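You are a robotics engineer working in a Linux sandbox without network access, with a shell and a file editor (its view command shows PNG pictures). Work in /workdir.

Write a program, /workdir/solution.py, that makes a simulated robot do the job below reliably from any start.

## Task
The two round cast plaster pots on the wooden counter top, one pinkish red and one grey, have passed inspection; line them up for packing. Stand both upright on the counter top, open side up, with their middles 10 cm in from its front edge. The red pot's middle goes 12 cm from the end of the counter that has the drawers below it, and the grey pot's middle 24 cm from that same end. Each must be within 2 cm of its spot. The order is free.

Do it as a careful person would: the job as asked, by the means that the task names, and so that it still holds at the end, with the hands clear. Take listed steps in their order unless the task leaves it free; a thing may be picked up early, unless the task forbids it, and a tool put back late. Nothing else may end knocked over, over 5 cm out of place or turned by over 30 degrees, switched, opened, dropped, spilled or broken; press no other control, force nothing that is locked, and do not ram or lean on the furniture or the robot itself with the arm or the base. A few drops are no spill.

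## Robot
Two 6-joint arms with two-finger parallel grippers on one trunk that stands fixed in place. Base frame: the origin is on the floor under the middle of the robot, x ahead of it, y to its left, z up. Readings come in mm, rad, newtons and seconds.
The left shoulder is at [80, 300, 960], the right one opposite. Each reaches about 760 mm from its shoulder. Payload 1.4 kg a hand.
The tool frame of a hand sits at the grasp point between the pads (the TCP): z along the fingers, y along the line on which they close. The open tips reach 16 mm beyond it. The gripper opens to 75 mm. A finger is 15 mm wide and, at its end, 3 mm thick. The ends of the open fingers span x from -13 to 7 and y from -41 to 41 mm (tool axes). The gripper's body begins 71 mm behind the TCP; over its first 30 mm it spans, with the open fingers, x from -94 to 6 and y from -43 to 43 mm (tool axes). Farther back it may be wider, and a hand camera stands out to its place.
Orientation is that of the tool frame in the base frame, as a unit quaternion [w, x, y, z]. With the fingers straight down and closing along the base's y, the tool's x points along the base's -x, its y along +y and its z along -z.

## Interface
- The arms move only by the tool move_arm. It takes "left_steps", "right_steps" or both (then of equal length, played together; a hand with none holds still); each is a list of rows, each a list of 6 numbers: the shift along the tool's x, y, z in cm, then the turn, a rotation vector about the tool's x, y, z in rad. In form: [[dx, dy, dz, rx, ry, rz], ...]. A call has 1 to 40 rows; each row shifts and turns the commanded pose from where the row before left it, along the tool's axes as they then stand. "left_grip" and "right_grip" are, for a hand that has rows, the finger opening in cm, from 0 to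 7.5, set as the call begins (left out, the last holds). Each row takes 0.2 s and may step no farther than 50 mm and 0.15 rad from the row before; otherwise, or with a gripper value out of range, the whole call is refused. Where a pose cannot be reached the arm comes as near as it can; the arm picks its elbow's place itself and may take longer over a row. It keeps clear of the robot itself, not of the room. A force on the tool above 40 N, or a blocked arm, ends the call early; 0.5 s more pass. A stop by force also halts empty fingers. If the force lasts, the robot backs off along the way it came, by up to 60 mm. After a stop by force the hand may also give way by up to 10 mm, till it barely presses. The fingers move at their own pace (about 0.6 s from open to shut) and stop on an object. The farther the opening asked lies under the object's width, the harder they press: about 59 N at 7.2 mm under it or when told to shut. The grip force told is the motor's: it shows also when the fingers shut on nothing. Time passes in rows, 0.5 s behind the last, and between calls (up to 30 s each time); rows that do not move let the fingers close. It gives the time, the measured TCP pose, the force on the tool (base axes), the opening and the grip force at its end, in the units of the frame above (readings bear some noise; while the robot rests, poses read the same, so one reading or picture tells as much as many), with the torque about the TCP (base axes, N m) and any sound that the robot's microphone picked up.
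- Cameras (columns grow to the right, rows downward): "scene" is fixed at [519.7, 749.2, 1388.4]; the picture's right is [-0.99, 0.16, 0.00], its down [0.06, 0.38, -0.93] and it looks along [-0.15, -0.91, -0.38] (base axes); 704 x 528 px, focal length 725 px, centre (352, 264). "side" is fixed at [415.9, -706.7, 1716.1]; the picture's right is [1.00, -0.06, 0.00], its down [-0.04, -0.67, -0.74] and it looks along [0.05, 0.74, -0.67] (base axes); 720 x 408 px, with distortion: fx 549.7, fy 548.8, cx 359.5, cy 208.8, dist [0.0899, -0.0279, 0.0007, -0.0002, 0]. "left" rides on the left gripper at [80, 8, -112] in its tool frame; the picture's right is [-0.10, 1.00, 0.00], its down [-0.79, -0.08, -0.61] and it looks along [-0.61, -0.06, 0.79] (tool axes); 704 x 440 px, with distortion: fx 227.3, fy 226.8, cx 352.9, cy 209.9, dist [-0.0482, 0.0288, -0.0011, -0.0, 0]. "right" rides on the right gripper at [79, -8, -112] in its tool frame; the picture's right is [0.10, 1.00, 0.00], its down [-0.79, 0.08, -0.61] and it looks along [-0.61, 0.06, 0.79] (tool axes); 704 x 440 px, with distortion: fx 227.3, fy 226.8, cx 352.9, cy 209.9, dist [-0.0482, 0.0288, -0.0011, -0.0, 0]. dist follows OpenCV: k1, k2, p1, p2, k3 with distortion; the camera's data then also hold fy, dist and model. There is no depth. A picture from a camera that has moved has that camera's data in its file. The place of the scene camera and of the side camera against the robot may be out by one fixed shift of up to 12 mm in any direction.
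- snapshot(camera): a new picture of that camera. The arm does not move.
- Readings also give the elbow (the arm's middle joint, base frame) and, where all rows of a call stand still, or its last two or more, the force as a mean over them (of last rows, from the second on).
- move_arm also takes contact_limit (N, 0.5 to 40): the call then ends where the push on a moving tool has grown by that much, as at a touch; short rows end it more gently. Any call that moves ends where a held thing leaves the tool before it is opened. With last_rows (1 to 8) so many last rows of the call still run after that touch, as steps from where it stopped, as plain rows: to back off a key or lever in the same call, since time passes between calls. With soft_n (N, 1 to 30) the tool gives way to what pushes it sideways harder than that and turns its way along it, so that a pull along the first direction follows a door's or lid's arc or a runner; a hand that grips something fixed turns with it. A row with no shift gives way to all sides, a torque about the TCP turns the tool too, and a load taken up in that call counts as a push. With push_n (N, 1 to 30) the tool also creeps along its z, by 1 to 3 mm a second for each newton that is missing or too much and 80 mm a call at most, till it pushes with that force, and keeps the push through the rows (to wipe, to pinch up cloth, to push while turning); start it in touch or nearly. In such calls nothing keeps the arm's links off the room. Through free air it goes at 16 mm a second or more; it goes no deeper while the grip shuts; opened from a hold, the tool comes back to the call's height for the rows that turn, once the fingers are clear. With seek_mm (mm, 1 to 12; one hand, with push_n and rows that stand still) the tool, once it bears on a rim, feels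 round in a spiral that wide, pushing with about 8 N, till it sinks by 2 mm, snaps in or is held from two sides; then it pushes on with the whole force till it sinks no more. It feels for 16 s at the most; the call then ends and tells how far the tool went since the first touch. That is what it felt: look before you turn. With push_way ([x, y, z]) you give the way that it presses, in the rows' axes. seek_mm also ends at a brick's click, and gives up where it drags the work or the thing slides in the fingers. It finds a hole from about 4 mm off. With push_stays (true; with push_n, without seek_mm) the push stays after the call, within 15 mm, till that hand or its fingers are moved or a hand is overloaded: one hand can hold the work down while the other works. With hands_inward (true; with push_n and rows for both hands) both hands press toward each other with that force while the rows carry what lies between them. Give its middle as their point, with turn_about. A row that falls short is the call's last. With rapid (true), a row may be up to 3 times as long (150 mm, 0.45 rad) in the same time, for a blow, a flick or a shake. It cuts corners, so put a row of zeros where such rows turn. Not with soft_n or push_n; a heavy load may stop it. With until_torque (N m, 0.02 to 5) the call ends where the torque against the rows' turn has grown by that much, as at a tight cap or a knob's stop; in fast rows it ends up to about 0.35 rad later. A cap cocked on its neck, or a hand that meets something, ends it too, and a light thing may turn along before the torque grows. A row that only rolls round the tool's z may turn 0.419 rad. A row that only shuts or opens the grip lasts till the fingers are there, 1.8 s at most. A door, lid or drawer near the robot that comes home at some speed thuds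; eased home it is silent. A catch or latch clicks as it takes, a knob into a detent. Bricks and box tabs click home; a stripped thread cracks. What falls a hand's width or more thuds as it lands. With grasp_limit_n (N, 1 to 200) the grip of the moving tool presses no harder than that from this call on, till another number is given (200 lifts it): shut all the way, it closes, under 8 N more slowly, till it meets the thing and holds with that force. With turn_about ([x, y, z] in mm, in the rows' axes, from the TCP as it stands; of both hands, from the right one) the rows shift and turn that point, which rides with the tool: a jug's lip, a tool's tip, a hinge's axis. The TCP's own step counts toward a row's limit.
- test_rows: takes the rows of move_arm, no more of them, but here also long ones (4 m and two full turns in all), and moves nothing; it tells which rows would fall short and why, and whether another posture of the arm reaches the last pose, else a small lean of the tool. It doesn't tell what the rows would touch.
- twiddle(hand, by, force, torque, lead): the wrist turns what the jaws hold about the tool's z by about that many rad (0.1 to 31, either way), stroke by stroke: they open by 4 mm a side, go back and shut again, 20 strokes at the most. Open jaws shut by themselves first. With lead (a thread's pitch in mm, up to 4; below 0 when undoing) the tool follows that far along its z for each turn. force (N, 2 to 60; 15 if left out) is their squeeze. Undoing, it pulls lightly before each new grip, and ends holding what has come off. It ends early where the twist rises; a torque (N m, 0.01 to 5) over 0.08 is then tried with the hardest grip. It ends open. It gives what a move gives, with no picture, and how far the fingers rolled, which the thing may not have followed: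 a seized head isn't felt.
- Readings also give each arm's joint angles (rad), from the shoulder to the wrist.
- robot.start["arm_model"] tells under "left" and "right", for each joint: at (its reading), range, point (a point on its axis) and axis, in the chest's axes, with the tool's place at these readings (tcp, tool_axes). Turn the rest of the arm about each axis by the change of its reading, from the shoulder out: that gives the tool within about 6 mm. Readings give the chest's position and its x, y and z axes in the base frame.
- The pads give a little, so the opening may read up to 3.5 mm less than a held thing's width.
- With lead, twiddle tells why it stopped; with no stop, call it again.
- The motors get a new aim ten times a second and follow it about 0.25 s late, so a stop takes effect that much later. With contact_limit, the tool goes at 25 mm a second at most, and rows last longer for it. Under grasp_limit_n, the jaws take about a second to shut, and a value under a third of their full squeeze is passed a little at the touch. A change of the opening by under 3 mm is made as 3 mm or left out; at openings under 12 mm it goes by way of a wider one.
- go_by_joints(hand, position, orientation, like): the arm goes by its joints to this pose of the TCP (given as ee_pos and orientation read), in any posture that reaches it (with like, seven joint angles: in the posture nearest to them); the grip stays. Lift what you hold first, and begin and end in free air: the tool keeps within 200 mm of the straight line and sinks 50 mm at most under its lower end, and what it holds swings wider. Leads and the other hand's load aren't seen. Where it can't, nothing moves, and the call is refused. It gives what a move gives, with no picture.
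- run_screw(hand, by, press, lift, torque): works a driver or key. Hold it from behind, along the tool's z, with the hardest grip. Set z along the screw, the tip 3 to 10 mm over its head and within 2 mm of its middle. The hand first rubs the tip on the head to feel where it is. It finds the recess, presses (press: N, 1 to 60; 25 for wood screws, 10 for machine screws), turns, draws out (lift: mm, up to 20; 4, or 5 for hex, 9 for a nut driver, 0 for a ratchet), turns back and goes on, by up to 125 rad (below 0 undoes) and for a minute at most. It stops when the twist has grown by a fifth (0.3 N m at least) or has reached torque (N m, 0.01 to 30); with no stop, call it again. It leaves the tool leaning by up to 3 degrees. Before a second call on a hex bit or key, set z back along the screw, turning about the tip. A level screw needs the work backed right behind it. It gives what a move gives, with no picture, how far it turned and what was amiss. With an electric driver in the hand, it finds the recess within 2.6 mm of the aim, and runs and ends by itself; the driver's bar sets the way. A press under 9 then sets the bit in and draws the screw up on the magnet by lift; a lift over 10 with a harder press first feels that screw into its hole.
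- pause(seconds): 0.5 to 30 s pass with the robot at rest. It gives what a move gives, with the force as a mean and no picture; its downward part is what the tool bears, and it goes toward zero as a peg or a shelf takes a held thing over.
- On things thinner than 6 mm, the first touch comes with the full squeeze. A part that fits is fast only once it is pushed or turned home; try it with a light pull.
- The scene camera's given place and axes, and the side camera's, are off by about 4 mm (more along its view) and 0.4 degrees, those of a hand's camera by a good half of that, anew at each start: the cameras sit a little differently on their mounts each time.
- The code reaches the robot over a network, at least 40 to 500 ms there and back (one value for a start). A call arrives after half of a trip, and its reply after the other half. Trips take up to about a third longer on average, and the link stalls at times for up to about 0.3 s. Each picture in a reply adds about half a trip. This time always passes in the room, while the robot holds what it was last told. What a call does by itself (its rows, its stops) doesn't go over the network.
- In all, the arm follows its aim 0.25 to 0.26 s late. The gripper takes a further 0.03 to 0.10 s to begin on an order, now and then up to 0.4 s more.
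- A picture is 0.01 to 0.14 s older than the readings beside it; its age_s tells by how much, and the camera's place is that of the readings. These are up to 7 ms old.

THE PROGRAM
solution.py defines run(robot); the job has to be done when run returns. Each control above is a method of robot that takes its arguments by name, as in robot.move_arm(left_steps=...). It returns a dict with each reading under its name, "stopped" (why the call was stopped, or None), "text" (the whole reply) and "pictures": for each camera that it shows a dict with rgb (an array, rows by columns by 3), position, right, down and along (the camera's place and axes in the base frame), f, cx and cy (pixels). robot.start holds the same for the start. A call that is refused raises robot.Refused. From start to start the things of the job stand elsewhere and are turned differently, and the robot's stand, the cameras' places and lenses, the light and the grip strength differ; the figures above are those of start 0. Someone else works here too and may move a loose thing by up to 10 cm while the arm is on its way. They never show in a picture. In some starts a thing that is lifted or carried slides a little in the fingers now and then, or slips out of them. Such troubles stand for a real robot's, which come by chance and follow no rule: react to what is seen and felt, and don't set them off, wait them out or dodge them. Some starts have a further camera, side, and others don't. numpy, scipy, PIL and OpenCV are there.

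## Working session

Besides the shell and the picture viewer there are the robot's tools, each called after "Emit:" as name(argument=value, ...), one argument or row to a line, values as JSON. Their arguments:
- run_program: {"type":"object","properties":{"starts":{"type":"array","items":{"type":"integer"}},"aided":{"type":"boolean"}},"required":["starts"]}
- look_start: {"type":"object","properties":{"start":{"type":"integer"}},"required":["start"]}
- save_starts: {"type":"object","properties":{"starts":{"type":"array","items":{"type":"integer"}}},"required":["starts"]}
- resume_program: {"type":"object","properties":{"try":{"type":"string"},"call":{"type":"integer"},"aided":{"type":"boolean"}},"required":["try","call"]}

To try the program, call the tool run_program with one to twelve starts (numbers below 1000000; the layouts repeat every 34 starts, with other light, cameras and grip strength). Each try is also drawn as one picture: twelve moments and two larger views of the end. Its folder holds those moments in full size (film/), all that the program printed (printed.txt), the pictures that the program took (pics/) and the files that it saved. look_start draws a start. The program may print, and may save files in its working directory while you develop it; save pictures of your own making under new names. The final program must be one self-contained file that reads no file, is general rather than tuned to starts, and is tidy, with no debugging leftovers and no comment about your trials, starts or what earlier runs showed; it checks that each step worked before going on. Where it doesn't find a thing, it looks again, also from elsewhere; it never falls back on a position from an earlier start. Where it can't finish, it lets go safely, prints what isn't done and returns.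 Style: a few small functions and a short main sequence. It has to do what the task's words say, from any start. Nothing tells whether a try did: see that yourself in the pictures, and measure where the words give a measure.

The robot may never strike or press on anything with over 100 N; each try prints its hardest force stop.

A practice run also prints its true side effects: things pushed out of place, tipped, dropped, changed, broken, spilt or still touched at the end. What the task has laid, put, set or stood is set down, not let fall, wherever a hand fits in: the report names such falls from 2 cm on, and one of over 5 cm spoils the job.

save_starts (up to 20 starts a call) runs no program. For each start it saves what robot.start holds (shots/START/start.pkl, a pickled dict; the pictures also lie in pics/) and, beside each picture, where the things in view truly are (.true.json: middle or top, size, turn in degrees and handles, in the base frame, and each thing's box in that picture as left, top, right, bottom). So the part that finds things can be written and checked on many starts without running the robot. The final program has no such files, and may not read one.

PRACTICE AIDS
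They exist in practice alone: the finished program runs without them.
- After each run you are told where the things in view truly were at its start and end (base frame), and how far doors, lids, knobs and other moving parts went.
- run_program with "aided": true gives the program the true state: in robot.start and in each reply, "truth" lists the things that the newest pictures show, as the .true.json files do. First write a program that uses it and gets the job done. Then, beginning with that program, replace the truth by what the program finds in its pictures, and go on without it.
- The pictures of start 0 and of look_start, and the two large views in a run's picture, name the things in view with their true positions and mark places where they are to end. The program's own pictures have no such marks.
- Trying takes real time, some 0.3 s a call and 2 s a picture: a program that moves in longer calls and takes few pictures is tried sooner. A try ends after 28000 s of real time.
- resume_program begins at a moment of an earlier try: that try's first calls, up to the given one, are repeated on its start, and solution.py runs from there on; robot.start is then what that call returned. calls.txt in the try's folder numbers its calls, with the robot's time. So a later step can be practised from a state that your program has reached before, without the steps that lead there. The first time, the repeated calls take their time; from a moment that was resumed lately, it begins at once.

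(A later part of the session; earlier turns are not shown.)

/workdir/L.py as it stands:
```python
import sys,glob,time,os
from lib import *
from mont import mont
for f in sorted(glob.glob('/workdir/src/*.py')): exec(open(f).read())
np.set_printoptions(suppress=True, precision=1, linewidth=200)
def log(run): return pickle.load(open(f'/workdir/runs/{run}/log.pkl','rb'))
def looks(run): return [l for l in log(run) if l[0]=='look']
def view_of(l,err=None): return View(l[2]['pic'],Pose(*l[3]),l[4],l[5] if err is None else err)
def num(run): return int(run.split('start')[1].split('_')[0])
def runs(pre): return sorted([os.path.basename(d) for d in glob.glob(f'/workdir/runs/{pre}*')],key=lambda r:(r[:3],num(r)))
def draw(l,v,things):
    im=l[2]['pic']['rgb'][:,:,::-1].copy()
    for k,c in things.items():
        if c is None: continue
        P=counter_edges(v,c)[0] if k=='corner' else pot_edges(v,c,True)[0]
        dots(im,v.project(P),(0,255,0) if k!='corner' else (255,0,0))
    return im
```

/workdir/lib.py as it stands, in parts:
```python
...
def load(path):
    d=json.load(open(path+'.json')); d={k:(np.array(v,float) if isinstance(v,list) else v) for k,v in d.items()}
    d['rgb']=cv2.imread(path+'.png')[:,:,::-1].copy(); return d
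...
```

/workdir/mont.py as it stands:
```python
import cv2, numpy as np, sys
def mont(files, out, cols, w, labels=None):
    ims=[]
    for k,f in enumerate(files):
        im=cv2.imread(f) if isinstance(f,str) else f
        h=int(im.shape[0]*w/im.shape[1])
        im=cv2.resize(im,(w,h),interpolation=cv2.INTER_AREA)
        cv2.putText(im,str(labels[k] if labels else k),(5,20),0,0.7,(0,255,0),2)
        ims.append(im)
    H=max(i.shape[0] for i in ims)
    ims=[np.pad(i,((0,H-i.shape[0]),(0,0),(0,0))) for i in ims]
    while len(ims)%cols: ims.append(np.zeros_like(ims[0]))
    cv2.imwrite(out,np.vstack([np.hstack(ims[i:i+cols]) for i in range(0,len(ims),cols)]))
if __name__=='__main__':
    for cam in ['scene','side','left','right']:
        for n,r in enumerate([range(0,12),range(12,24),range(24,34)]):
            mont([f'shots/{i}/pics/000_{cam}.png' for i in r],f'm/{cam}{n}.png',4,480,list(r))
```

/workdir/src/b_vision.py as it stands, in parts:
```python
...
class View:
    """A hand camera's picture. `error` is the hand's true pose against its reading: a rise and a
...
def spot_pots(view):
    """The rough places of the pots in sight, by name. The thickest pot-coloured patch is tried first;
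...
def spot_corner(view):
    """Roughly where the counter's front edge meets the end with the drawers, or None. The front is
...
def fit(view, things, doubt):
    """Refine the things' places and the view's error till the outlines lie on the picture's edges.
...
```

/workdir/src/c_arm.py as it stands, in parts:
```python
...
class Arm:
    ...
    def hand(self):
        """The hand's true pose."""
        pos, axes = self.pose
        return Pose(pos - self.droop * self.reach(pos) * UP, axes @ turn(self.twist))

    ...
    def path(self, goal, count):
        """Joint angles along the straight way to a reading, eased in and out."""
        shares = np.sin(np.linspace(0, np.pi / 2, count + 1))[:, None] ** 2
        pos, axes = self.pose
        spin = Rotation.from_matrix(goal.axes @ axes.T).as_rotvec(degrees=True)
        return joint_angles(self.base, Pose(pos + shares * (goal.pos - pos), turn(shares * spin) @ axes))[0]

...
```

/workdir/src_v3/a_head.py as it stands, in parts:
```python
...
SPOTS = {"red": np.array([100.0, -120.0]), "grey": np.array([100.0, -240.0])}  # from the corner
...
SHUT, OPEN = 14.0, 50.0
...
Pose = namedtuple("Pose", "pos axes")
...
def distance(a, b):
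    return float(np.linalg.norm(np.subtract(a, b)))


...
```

Emit:
run_program(
  starts=[68012,68016,68017,68020,68023,68024,68028,68031,68032,68033],
)

```text
start 68012: the program ran to its end; ended at 288 s after 118 calls; force stops 0; side effects: none; picture: runs/013_start68012/film.png
truly, at the start (base frame, mm): candle pot middle [693.0, -53.0, 937.0], turned 74.0 degrees; candle pot middle [508.0, -33.0, 937.0], turned 72.0 degrees; box lid middle [490.0, -300.0, 1007.0], turned -82.0 degrees; gift box middle [490.0, -300.0, 958.0], turned -82.0 degrees; left hot plate heat dial middle [443.0, -685.0, 953.0], turned to 210.0 degrees (shut 210.0, open 0.0); saucepan middle [523.0, -638.0, 1062.0], turned 145.0 degrees
truly, at the end (base frame, mm): candle pot middle [434.0, 226.0, 937.0], turned 105.0 degrees; candle pot middle [433.0, 111.0, 937.0], turned 91.0 degrees; box lid middle [490.0, -300.0, 1007.0], turned -82.0 degrees; gift box middle [490.0, -300.0, 958.0], turned -82.0 degrees; left hot plate heat dial middle [443.0, -685.0, 953.0], turned to 210.0 degrees (shut 210.0, open 0.0); saucepan middle [523.0, -638.0, 1062.0], turned 145.0 degrees
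truly, parts that move: left hot plate heat dial turns from 210 (shut) to 0 (open) degrees: 210 at the start, 210 to 210 on the way, 210 at the end; top stock counter drawer slides from 0 (shut) to 475 (open) mm: 0 at the start, 0 to 0 on the way, 0 at the end; second stock counter drawer slides from 0 (shut) to 475 (open) mm: 0 at the start, 0 to 0 on the way, 0 at the end; double wall unit light button slides from 0 (shut) to 2 (open) mm: -0 at the start, -0 to -0 on the way, -0 at the end

start 68016: the program ran to its end; ended at 334 s after 123 calls; force stops 0; side effects: none; picture: runs/013_start68016/film.png
truly, at the start (base frame, mm): candle pot middle [665.0, -107.0, 937.0], turned 91.0 degrees; candle pot middle [516.0, -246.0, 937.0], turned 117.0 degrees; box lid middle [490.0, -400.0, 1007.0], turned -82.0 degrees; gift box middle [490.0, -400.0, 958.0], turned -82.0 degrees; left hot plate heat dial middle [443.0, -785.0, 953.0], turned to 210.0 degrees (shut 210.0, open 0.0)
truly, at the end (base frame, mm): candle pot middle [434.0, 126.0, 937.0], turned 156.0 degrees; candle pot middle [434.0, 3.0, 937.0], turned 157.0 degrees; box lid middle [490.0, -400.0, 1007.0], turned -82.0 degrees; gift box middle [490.0, -400.0, 958.0], turned -82.0 degrees
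truly, parts that move: left hot plate heat dial turns from 210 (shut) to 0 (open) degrees: 210 at the start, 210 to 210 on the way, 210 at the end; top stock counter drawer slides from 0 (shut) to 475 (open) mm: 0 at the start, 0 to 0 on the way, 0 at the end; second stock counter drawer slides from 0 (shut) to 475 (open) mm: 0 at the start, 0 to 0 on the way, 0 at the end

start 68017: the program ran to its end; ended at 169 s after 65 calls; force stops 0; side effects: none; picture: runs/013_start68017/film.png
truly, at the start (base frame, mm): candle pot middle [643.0, 43.0, 937.0], turned -68.0 degrees; candle pot middle [662.0, -179.0, 937.0], turned -159.0 degrees; gift box middle [540.0, -350.0, 958.0], turned -82.0 degrees; box lid middle [540.0, -350.0, 1007.0], turned -82.0 degrees; top stock counter drawer middle [627.0, -29.0, 778.0], slid to 0.0 (shut 0.0, open 475.0)
truly, at the end (base frame, mm): candle pot middle [487.0, 174.0, 937.0], turned -67.0 degrees; candle pot middle [482.0, 57.0, 937.0], turned -125.0 degrees; box lid middle [540.0, -350.0, 1007.0], turned -82.0 degrees; gift box middle [540.0, -350.0, 958.0], turned -82.0 degrees; left hot plate heat dial middle [493.0, -735.0, 953.0], turned to 210.0 degrees (shut 210.0, open 0.0)
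truly, parts that move: top stock counter drawer slides from 0 (shut) to 475 (open) mm: 0 at the start, 0 to 0 on the way, 0 at the end; second stock counter drawer slides from 0 (shut) to 475 (open) mm: 0 at the start, 0 to 0 on the way, 0 at the end; left hot plate heat dial turns from 210 (shut) to 0 (open) degrees: 210 at the start, 210 to 210 on the way, 210 at the end

start 68020: the program ran to its end; ended at 259 s after 95 calls; force stops 0; side effects: none; picture: runs/013_start68020/film.png
truly, at the start (base frame, mm): candle pot middle [676.0, 19.0, 937.0], turned 0.0 degrees; candle pot middle [686.0, -226.0, 937.0], turned 16.0 degrees; gift box middle [540.0, -350.0, 958.0], turned -82.0 degrees; box lid middle [540.0, -350.0, 1007.0], turned -82.0 degrees; top stock counter drawer middle [627.0, -29.0, 778.0], slid to 0.0 (shut 0.0, open 475.0)
truly, at the end (base frame, mm): candle pot middle [483.0, 174.0, 937.0], turned -2.0 degrees; candle pot middle [476.0, 63.0, 937.0], turned 47.0 degrees; box lid middle [540.0, -350.0, 1007.0], turned -82.0 degrees; gift box middle [540.0, -350.0, 958.0], turned -82.0 degrees; left hot plate heat dial middle [493.0, -735.0, 953.0], turned to 210.0 degrees (shut 210.0, open 0.0)
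truly, parts that move: top stock counter drawer slides from 0 (shut) to 475 (open) mm: 0 at the start, 0 to 0 on the way, 0 at the end; left hot plate heat dial turns from 210 (shut) to 0 (open) degrees: 210 at the start, 210 to 210 on the way, 210 at the end; second stock counter drawer slides from 0 (shut) to 475 (open) mm: 0 at the start, 0 to 0 on the way, 0 at the end

start 68023: the program ran to its end; ended at 292 s after 124 calls; force stops 0; side effects: none; picture: runs/013_start68023/film.png
truly, at the start (base frame, mm): candle pot middle [585.0, -24.0, 937.0], turned -82.0 degrees; candle pot middle [623.0, -212.0, 937.0], turned -40.0 degrees; box lid middle [490.0, -400.0, 1007.0], turned -82.0 degrees; gift box middle [490.0, -400.0, 958.0], turned -82.0 degrees; left hot plate heat dial middle [443.0, -785.0, 953.0], turned to 210.0 degrees (shut 210.0, open 0.0)
truly, at the end (base frame, mm): candle pot middle [433.0, 126.0, 937.0], turned -93.0 degrees; candle pot middle [438.0, 5.0, 937.0], turned -23.0 degrees; box lid middle [490.0, -400.0, 1007.0], turned -82.0 degrees; gift box middle [490.0, -400.0, 958.0], turned -82.0 degrees
truly, parts that move: left hot plate heat dial turns from 210 (shut) to 0 (open) degrees: 210 at the start, 210 to 210 on the way, 210 at the end; top stock counter drawer slides from 0 (shut) to 475 (open) mm: 0 at the start, 0 to 0 on the way, 0 at the end; second stock counter drawer slides from 0 (shut) to 475 (open) mm: 0 at the start, 0 to 0 on the way, 0 at the end

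start 68024: the program ran to its end; ended at 286 s after 119 calls; force stops 0; side effects: none; picture: runs/013_start68024/film.png
truly, at the start (base frame, mm): candle pot middle [664.0, -47.0, 937.0], turned -55.0 degrees; candle pot middle [516.0, -6.0, 937.0], turned -8.0 degrees; box lid middle [490.0, -300.0, 1007.0], turned -82.0 degrees; left hot plate heat dial middle [443.0, -685.0, 953.0], turned to 210.0 degrees (shut 210.0, open 0.0); gift box middle [490.0, -300.0, 958.0], turned -82.0 degrees; saucepan middle [523.0, -638.0, 1062.0], turned 145.0 degrees
truly, at the end (base frame, mm): candle pot middle [433.0, 229.0, 937.0], turned -20.0 degrees; candle pot middle [424.0, 109.0, 937.0], turned 8.0 degrees; box lid middle [490.0, -300.0, 1007.0], turned -82.0 degrees; gift box middle [490.0, -300.0, 958.0], turned -82.0 degrees; left hot plate heat dial middle [443.0, -685.0, 953.0], turned to 210.0 degrees (shut 210.0, open 0.0); saucepan middle [523.0, -638.0, 1062.0], turned 145.0 degrees
truly, parts that move: left hot plate heat dial turns from 210 (shut) to 0 (open) degrees: 210 at the start, 210 to 210 on the way, 210 at the end; top stock counter drawer slides from 0 (shut) to 475 (open) mm: 0 at the start, 0 to 0 on the way, 0 at the end; second stock counter drawer slides from 0 (shut) to 475 (open) mm: 0 at the start, 0 to 0 on the way, 0 at the end

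start 68028: the program ran to its end; ended at 169 s after 67 calls; force stops 0; side effects: none; picture: runs/013_start68028/film.png
truly, at the start (base frame, mm): candle pot middle [640.0, -106.0, 937.0], turned 180.0 degrees; candle pot middle [433.0, -162.0, 937.0], turned 60.0 degrees; box lid middle [490.0, -350.0, 1007.0], turned -82.0 degrees; gift box middle [490.0, -350.0, 958.0], turned -82.0 degrees; left hot plate heat dial middle [443.0, -735.0, 953.0], turned to 210.0 degrees (shut 210.0, open 0.0); saucepan middle [523.0, -688.0, 1062.0], turned 145.0 degrees
truly, at the end (base frame, mm): candle pot middle [433.0, 184.0, 937.0], turned -139.0 degrees; candle pot middle [435.0, 62.0, 937.0], turned 79.0 degrees; box lid middle [490.0, -350.0, 1007.0], turned -82.0 degrees; gift box middle [490.0, -350.0, 958.0], turned -82.0 degrees; left hot plate heat dial middle [443.0, -735.0, 953.0], turned to 210.0 degrees (shut 210.0, open 0.0)
truly, parts that move: left hot plate heat dial turns from 210 (shut) to 0 (open) degrees: 210 at the start, 210 to 210 on the way, 210 at the end; top stock counter drawer slides from 0 (shut) to 475 (open) mm: 0 at the start, 0 to 0 on the way, 0 at the end; second stock counter drawer slides from 0 (shut) to 475 (open) mm: 0 at the start, 0 to 0 on the way, 0 at the end

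start 68031: the program ran to its end; ended at 320 s after 127 calls; force stops 0; side effects: none; picture: runs/013_start68031/film.png
truly, at the start (base frame, mm): candle pot middle [658.0, -97.0, 937.0], turned 12.0 degrees; candle pot middle [442.0, -149.0, 937.0], turned 109.0 degrees; gift box middle [540.0, -350.0, 958.0], turned -82.0 degrees; box lid middle [540.0, -350.0, 1007.0], turned -82.0 degrees; top stock counter drawer middle [627.0, -29.0, 778.0], slid to 0.0 (shut 0.0, open 475.0)
truly, at the end (base frame, mm): candle pot middle [479.0, 170.0, 937.0], turned 61.0 degrees; candle pot middle [478.0, 54.0, 937.0], turned 117.0 degrees; box lid middle [540.0, -350.0, 1007.0], turned -82.0 degrees; gift box middle [540.0, -350.0, 958.0], turned -82.0 degrees
truly, parts that move: top stock counter drawer slides from 0 (shut) to 475 (open) mm: 0 at the start, 0 to 0 on the way, 0 at the end; second stock counter drawer slides from 0 (shut) to 475 (open) mm: 0 at the start, 0 to 0 on the way, 0 at the end; left hot plate heat dial turns from 210 (shut) to 0 (open) degrees: 210 at the start, 210 to 210 on the way, 210 at the end

start 68032: the program ran to its end; ended at 203 s after 72 calls; force stops 0; side effects: none; picture: runs/013_start68032/film.png
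truly, at the start (base frame, mm): candle pot middle [618.0, 0.0, 937.0], turned -42.0 degrees; candle pot middle [555.0, -141.0, 937.0], turned 84.0 degrees; gift box middle [540.0, -450.0, 958.0], turned -82.0 degrees; box lid middle [540.0, -450.0, 1007.0], turned -82.0 degrees; top stock counter drawer middle [627.0, -129.0, 778.0], slid to 0.0 (shut 0.0, open 475.0); second stock counter drawer middle [627.0, -129.0, 634.0], slid to 0.0 (shut 0.0, open 475.0)
truly, at the end (base frame, mm): candle pot middle [488.0, 79.0, 937.0], turned -13.0 degrees; candle pot middle [486.0, -48.0, 937.0], turned 96.0 degrees; box lid middle [540.0, -450.0, 1007.0], turned -82.0 degrees; gift box middle [540.0, -450.0, 958.0], turned -82.0 degrees
truly, parts that move: top stock counter drawer slides from 0 (shut) to 475 (open) mm: 0 at the start, 0 to 0 on the way, 0 at the end; second stock counter drawer slides from 0 (shut) to 475 (open) mm: 0 at the start, 0 to 0 on the way, 0 at the end

start 68033: the program ran to its end; ended at 172 s after 65 calls; force stops 0; side effects: none; picture: runs/013_start68033/film.png
truly, at the start (base frame, mm): candle pot middle [687.0, -6.0, 937.0], turned 86.0 degrees; candle pot middle [654.0, -174.0, 937.0], turned 148.0 degrees; gift box middle [540.0, -350.0, 958.0], turned -82.0 degrees; box lid middle [540.0, -350.0, 1007.0], turned -82.0 degrees; top stock counter drawer middle [627.0, -29.0, 778.0], slid to 0.0 (shut 0.0, open 475.0)
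truly, at the end (base frame, mm): candle pot middle [484.0, 174.0, 937.0], turned 106.0 degrees; candle pot middle [488.0, 64.0, 937.0], turned 178.0 degrees; box lid middle [540.0, -350.0, 1007.0], turned -82.0 degrees; gift box middle [540.0, -350.0, 958.0], turned -82.0 degrees; left hot plate heat dial middle [493.0, -735.0, 953.0], turned to 210.0 degrees (shut 210.0, open 0.0)
truly, parts that move: top stock counter drawer slides from 0 (shut) to 475 (open) mm: 0 at the start, 0 to 0 on the way, 0 at the end; second stock counter drawer slides from 0 (shut) to 475 (open) mm: 0 at the start, 0 to 0 on the way, 0 at the end; left hot plate heat dial turns from 210 (shut) to 0 (open) degrees: 210 at the start, 210 to 210 on the way, 210 at the end
```

```bash
cd /workdir && ls runs/013_start68012/film | tail -4; cat > t_end.py <<'EOF'
from L import *
import json
R=runs('011')+runs('012')+runs('013'); ims=[]
for run in R:
    im=cv2.imread(f'runs/{run}/film.png'); ims.append(im[700:1000,53:586])
mont(ims,'m/o.png',6,320,[r[9:] for r in R])
mount=None
for run in R:
    st=pickle.load(open(f'shots/{num(run)%34}/start.pkl','rb')); p=st['pictures']['left']
    ax=Rotation.from_quat(np.roll(st['left_orientation'],-1)).as_matrix()
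    cam=lambda p:np.array([p['right'],p['down'],p['along']]).T
    mount=Pose((np.array(p['position'])-st['left_ee_pos'])@ax,ax.T@cam(p))
    out=[]; err=np.zeros(4); last={}; low=None
    for f in sorted(glob.glob(f'runs/{run}/pics/*.json')):
        if '/000_' in f: continue
        p=json.load(open(f)); p['position']=np.array(p['position']); p['rgb']=cv2.imread(f[:-4]+'png')[:,:,::-1].copy()
        A=cam(p)@mount.axes.T; hand=Pose(p['position']-A@mount.pos,A)
        if hand.pos[2]<1080: low=min(low or 9999,hand.pos[2]); continue
        v=View(p,hand,SHUT,err); c=spot_corner(v)
        th={} if c is None else fit(v,{'corner':c,**spot_pots(v)},[10,3,3,3])
        if 'corner' not in th: continue
        err=v.error; cur={k:th[k]-th['corner'] for k in SPOTS if k in th}
        if low is not None:
            mv=[k for k in cur if k in last and distance(cur[k],last[k])>7]
            k=max(mv,key=lambda k:distance(cur[k],last[k])) if mv else None
            stops=[np.array(o) for o in product((90,160,230),range(-100,-560,-75))]
            if low>995: out.append('abort' +('(moved %d)'%distance(cur[k],last[k]) if k else ''))
            elif k is None: out.append('pinch(no change)')
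            else:
                d=distance(cur[k],SPOTS[k]); s=min(distance(cur[k],o) for o in stops)
                out.append(f'{k[0]}:goal{d:.0f}' if d<32 else f'{k[0]}:OFF{cur[k].round()} went {distance(cur[k],last[k]):.0f} stop{s:.0f}')
            low=None
        last.update(cur)
    print(run[9:],' | '.join(out),flush=True)
EOF
timeout 560 python3 t_end.py
```

```text
08_179s.png
09_216s.png
10_256s.png
11_288s.png
204 r:goal3 | abort(moved 103) | g:OFF[ 333. -446.] went 103 stop107 | g:goal3
211 pinch(no change) | r:goal16 | r:goal5 | g:goal14 | abort(moved 59) | g:goal10
217 r:goal7 | abort(moved 94) | g:goal13 | g:goal7
218 r:OFF[ 215. -238.] went 76 stop20 | r:OFF[ 197. -220.] went 25 stop44 | r:goal13 | r:goal6 | g:goal12 | g:goal6
219 r:goal8 | g:goal22 | g:goal4
225 r:goal13 | abort(moved 83) | r:goal20 | r:goal2 | g:goal10
226 r:goal6 | g:goal14 | g:goal3
229 r:OFF[ 168. -256.] went 63 stop10 | r:goal2 | g:goal10
230 r:goal19 | g:goal12 | r:goal2 | g:goal5
231 abort(moved 75) | r:goal19 | r:goal6 | g:goal14 | g:goal8
233 r:goal18 | r:goal3 | g:goal8
234 r:OFF[ 175. -261.] went 36 stop19 | r:goal1 | g:goal7
3401 r:goal8 | g:goal10
3402 r:goal7 | g:goal1
3403 abort(moved 53) | g:OFF[  95. -483.] went 166 stop9 | r:goal18 | r:goal7 | g:OFF[ 104. -373.] went 111 stop31 | g:goal18 | g:goal8
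3404 r:goal5 | g:goal7
3405 r:goal1 | g:goal13 | pinch(no change)
3406 pinch(no change) | r:goal2 | g:goal11 | g:goal4
3408 r:goal9 | g:goal3
3409 r:goal21 | r:goal8 | g:goal7
3410 r:goal16 | r:goal5 | g:OFF[ 112. -329.] went 144 stop22 | g:goal8
3411 r:goal8 | g:goal9
3418 g:OFF[ 107. -475.] went 140 stop17 | r:goal20 | r:goal9 | g:goal16 | g:goal9
3419 r:goal17 | g:OFF[ 179. -354.] went 131 stop34 | r:goal12 | pinch(no change) | g:OFF[ 164. -293.] went 63 stop32 | g:goal14 | g:goal9
68012 g:OFF[  91. -472.] went 127 stop3 | r:goal13 | r:goal4 | g:goal4
68016 abort(moved 99) | r:goal18 | g:goal14 | r:goal5 | pinch(no change)
68017 r:goal7 | g:goal2
68020 r:goal18 | r:goal6 | g:goal6
68023 abort(moved 61) | r:goal12 | r:goal5 | g:goal12 | g:goal9
68024 g:OFF[  84. -459.] went 146 stop18 | r:goal19 | r:goal2 | g:goal7
68028 r:goal6 | g:goal5
68031 abort(moved 92) | r:OFF[  90. -256.] went 240 stop6 | r:goal9 | g:goal14 | g:goal5
68032 abort(moved 79) | r:goal8 | g:goal10
68033 r:goal7 | g:goal8
```

View /workdir/m/o.png

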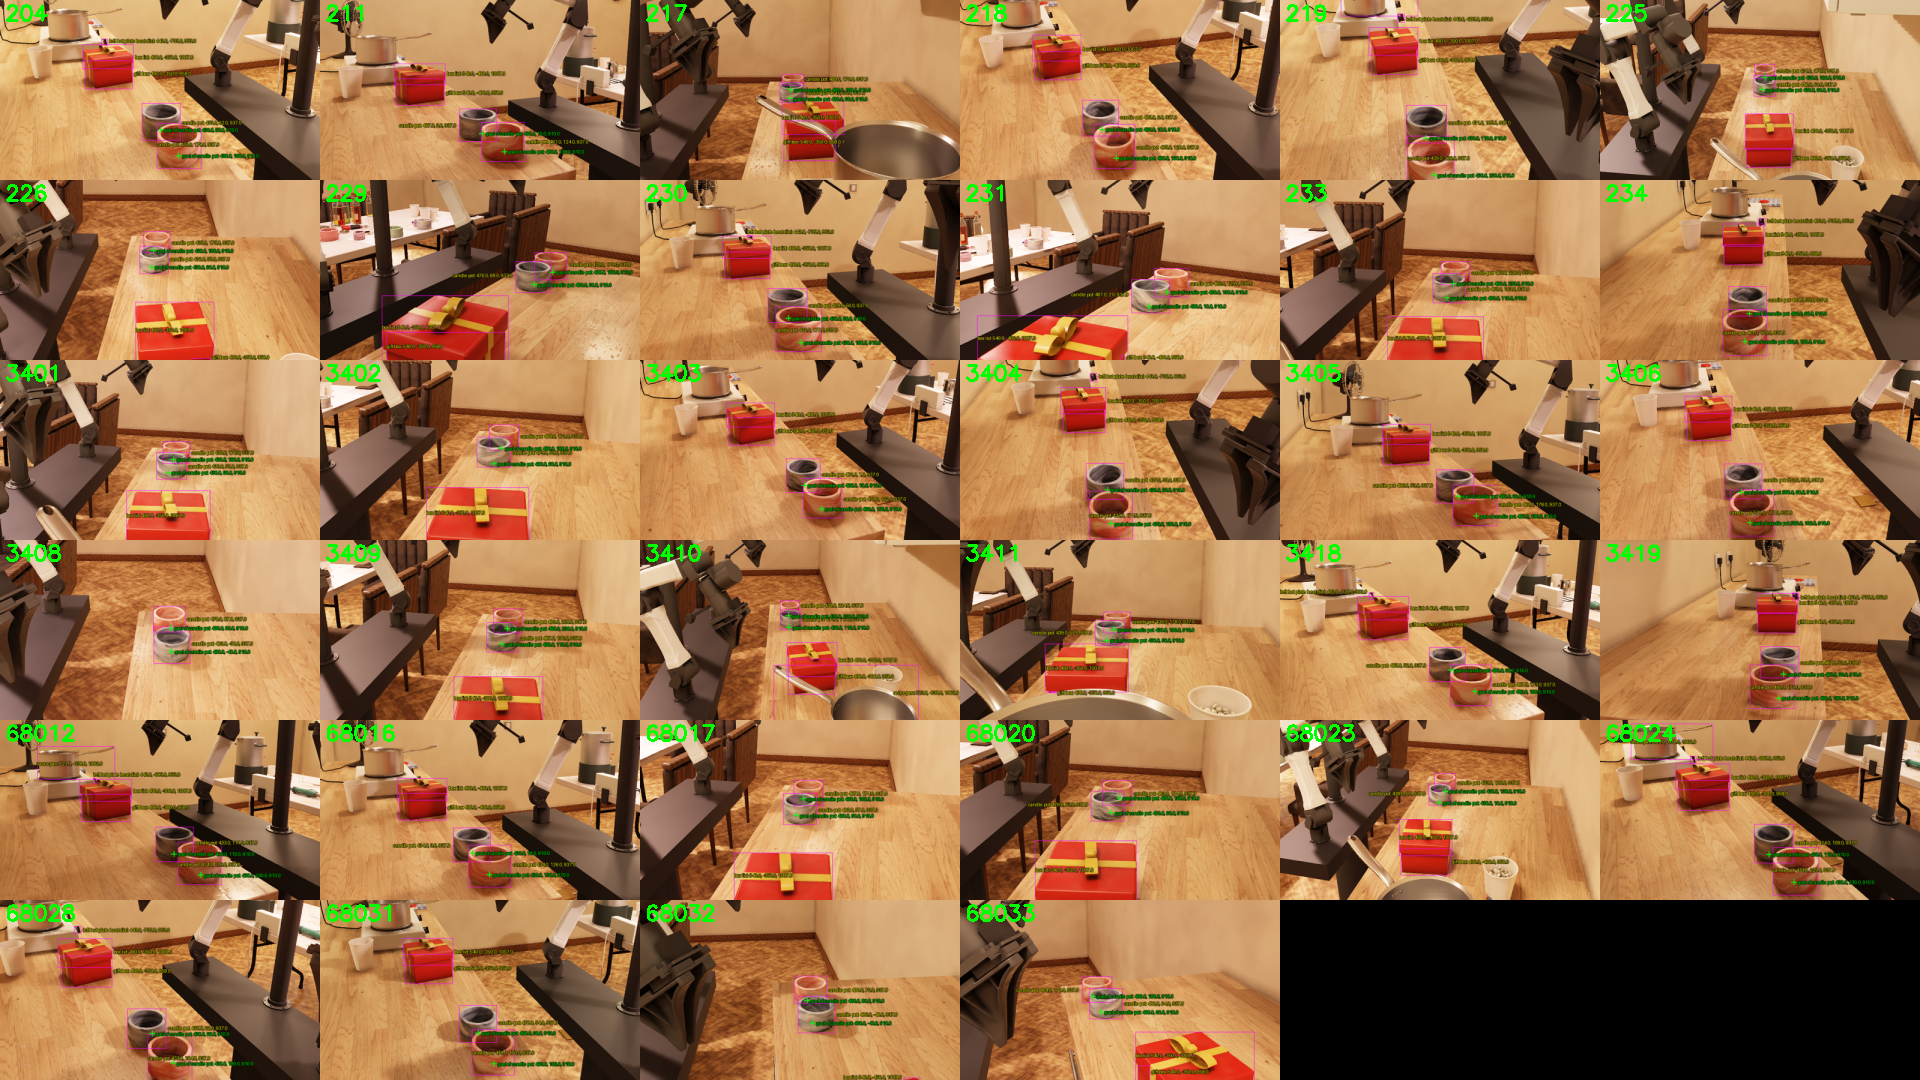

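```bash
cd /workdir && cat > t_pics.py <<'EOF'
from L import *
import json
ims=[];lab=[]
for a in sys.argv[1:]:
    run,lo,hi=a.split(':')
    for f in sorted(glob.glob(f'runs/{run}/pics/*.png')):
        n=int(os.path.basename(f)[:3])
        if int(lo)<=n<=int(hi): ims.append(cv2.imread(f)[:300][::-1,::-1].copy()); lab.append(run[9:]+' '+os.path.basename(f)[:-4])
mont(ims,'m/o.png',5,380,lab); print(len(ims))
EOF
for r in 011_start204 011_start211 011_start218 012_start3405 012_start3406 012_start3419 013_start68016; do echo $r $(ls runs/$r/pics/*.png | xargs -n1 basename | sed 's/.png//; s/_left/L/; s/_right/R/' | grep -v ^000 | tr '\n' ' '); done; python3 t_pics.py 011_start204:30:94 011_start211:1:32
```

```text
011_start204 009L 011L 014L 018L 022L 026L 046L 052R 059L 065R 067R 070R 087L 092R 094R 099R 122L
011_start211 009L 011L 014L 018L 021L 023L 029L 031L 037R 040R 046R 068L 072L 074L 079L 097L 102R 105R 109R 130L 133L 137L 141L 145L 147L 149L 169L
011_start218 009L 011L 015L 021L 024L 040L 044L 048L 050L 065L 072R 075R 077R 080R 103L 107L 110L 112L 131L 137R 142R 144R 164L 168L 171L 173L 191L
012_start3405 009L 011L 014L 018L 021L 026L 054L 059R 062R 065R 088L 092L 095L 097L 115L
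012_start3406 009L 011L 015L 018L 024L 043L 047L 049L 052L 073L 078L 080L 083L 105L 108L 111L 114L 135L
012_start3419 009L 011L 015L 018L 020L 045L 051R 055R 059R 077L 081L 083L 088L 108L 112L 114L 119L 135L 140R 145R 150R 168L 173L 175L 180L 200L 204L 208L 210L 227L
013_start68016 009L 015R 020R 028L 034R 037R 039R 070L 076R 078R 082R 106L 110L 112L 114L 130L 134L 136L 138L 155L
17
```

View /workdir/m/o.png

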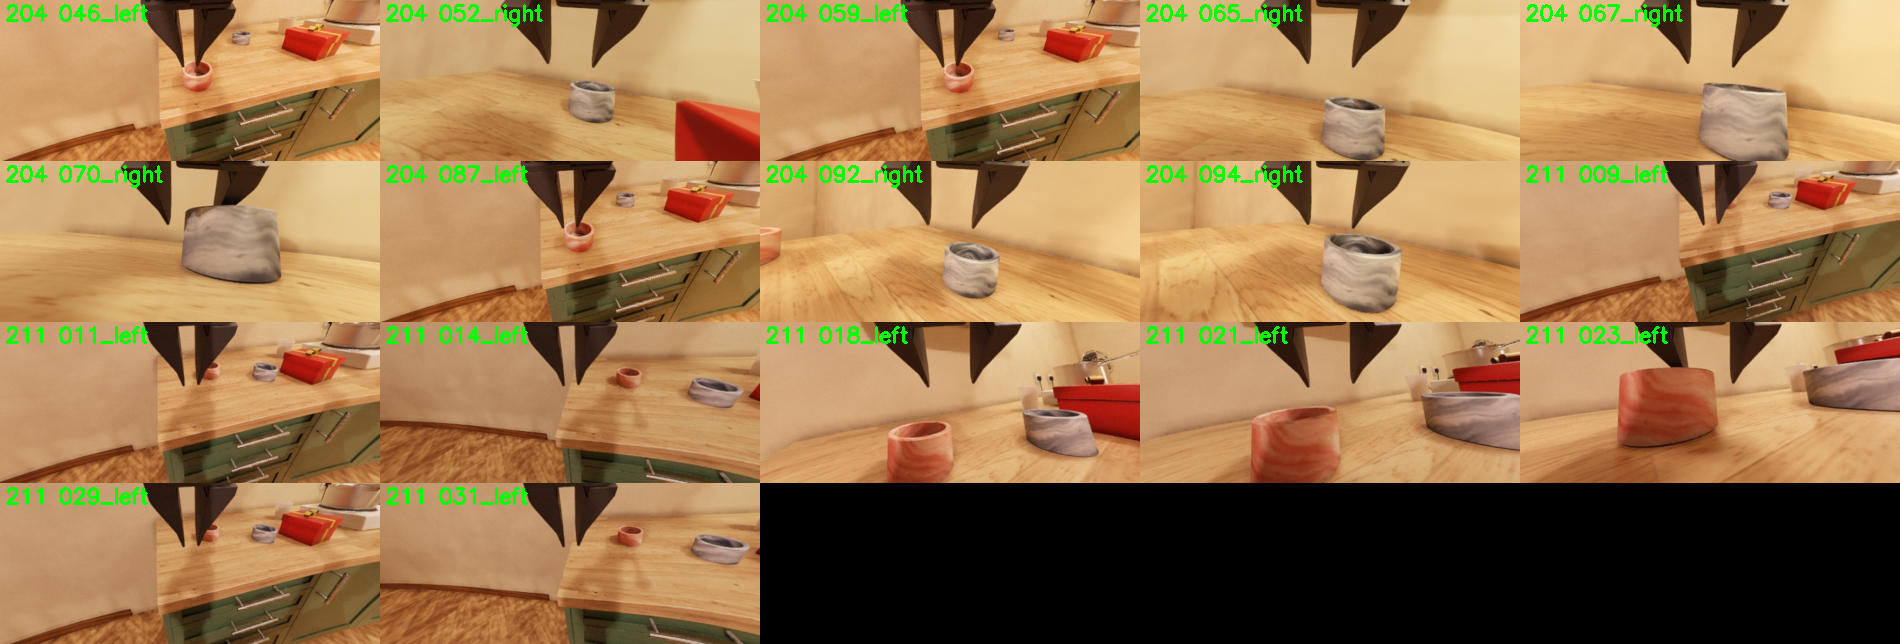

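```bash
cd /workdir && cmp solution.py runs/013_start68033/solution.py && echo "solution.py is the tested file"; grep -c "truth\|pickle\|open(\|debug" solution.py; cat runs/01[123]_*/printed.txt | wc -c; tail -28 solution.py
```

```text
solution.py is the tested file
0
0


def get_ready(arm):
    """Lift the hand above the pots' rims and park it."""
    pos, axes = arm.pose
    arm.move(Pose(np.append(pos[:2] - [10, 0], max(pos[2], RIM + 30)), axes))
    arm.park()


def run(robot):
    left, right = arms = Arm(robot, "left"), Arm(robot, "right")
    for arm in arms:
        get_ready(arm)
    scene = survey(left, {})
    for attempt in range(ROUNDS):
        if all(name in scene for name in SPOTS):
            goals = astray(scene, 10 + attempt / 4)
            if not goals:
                break
            hop = next_hop(arms, scene, goals)
            if hop and hop.arm is left:
                shift_pot(hop, scene[hop.name])
            elif hop and left.park():
                shift_pot(hop, scene[hop.name])
                right.park()
        scene = survey(left, scene)
    left.park()
    report(scene)
```

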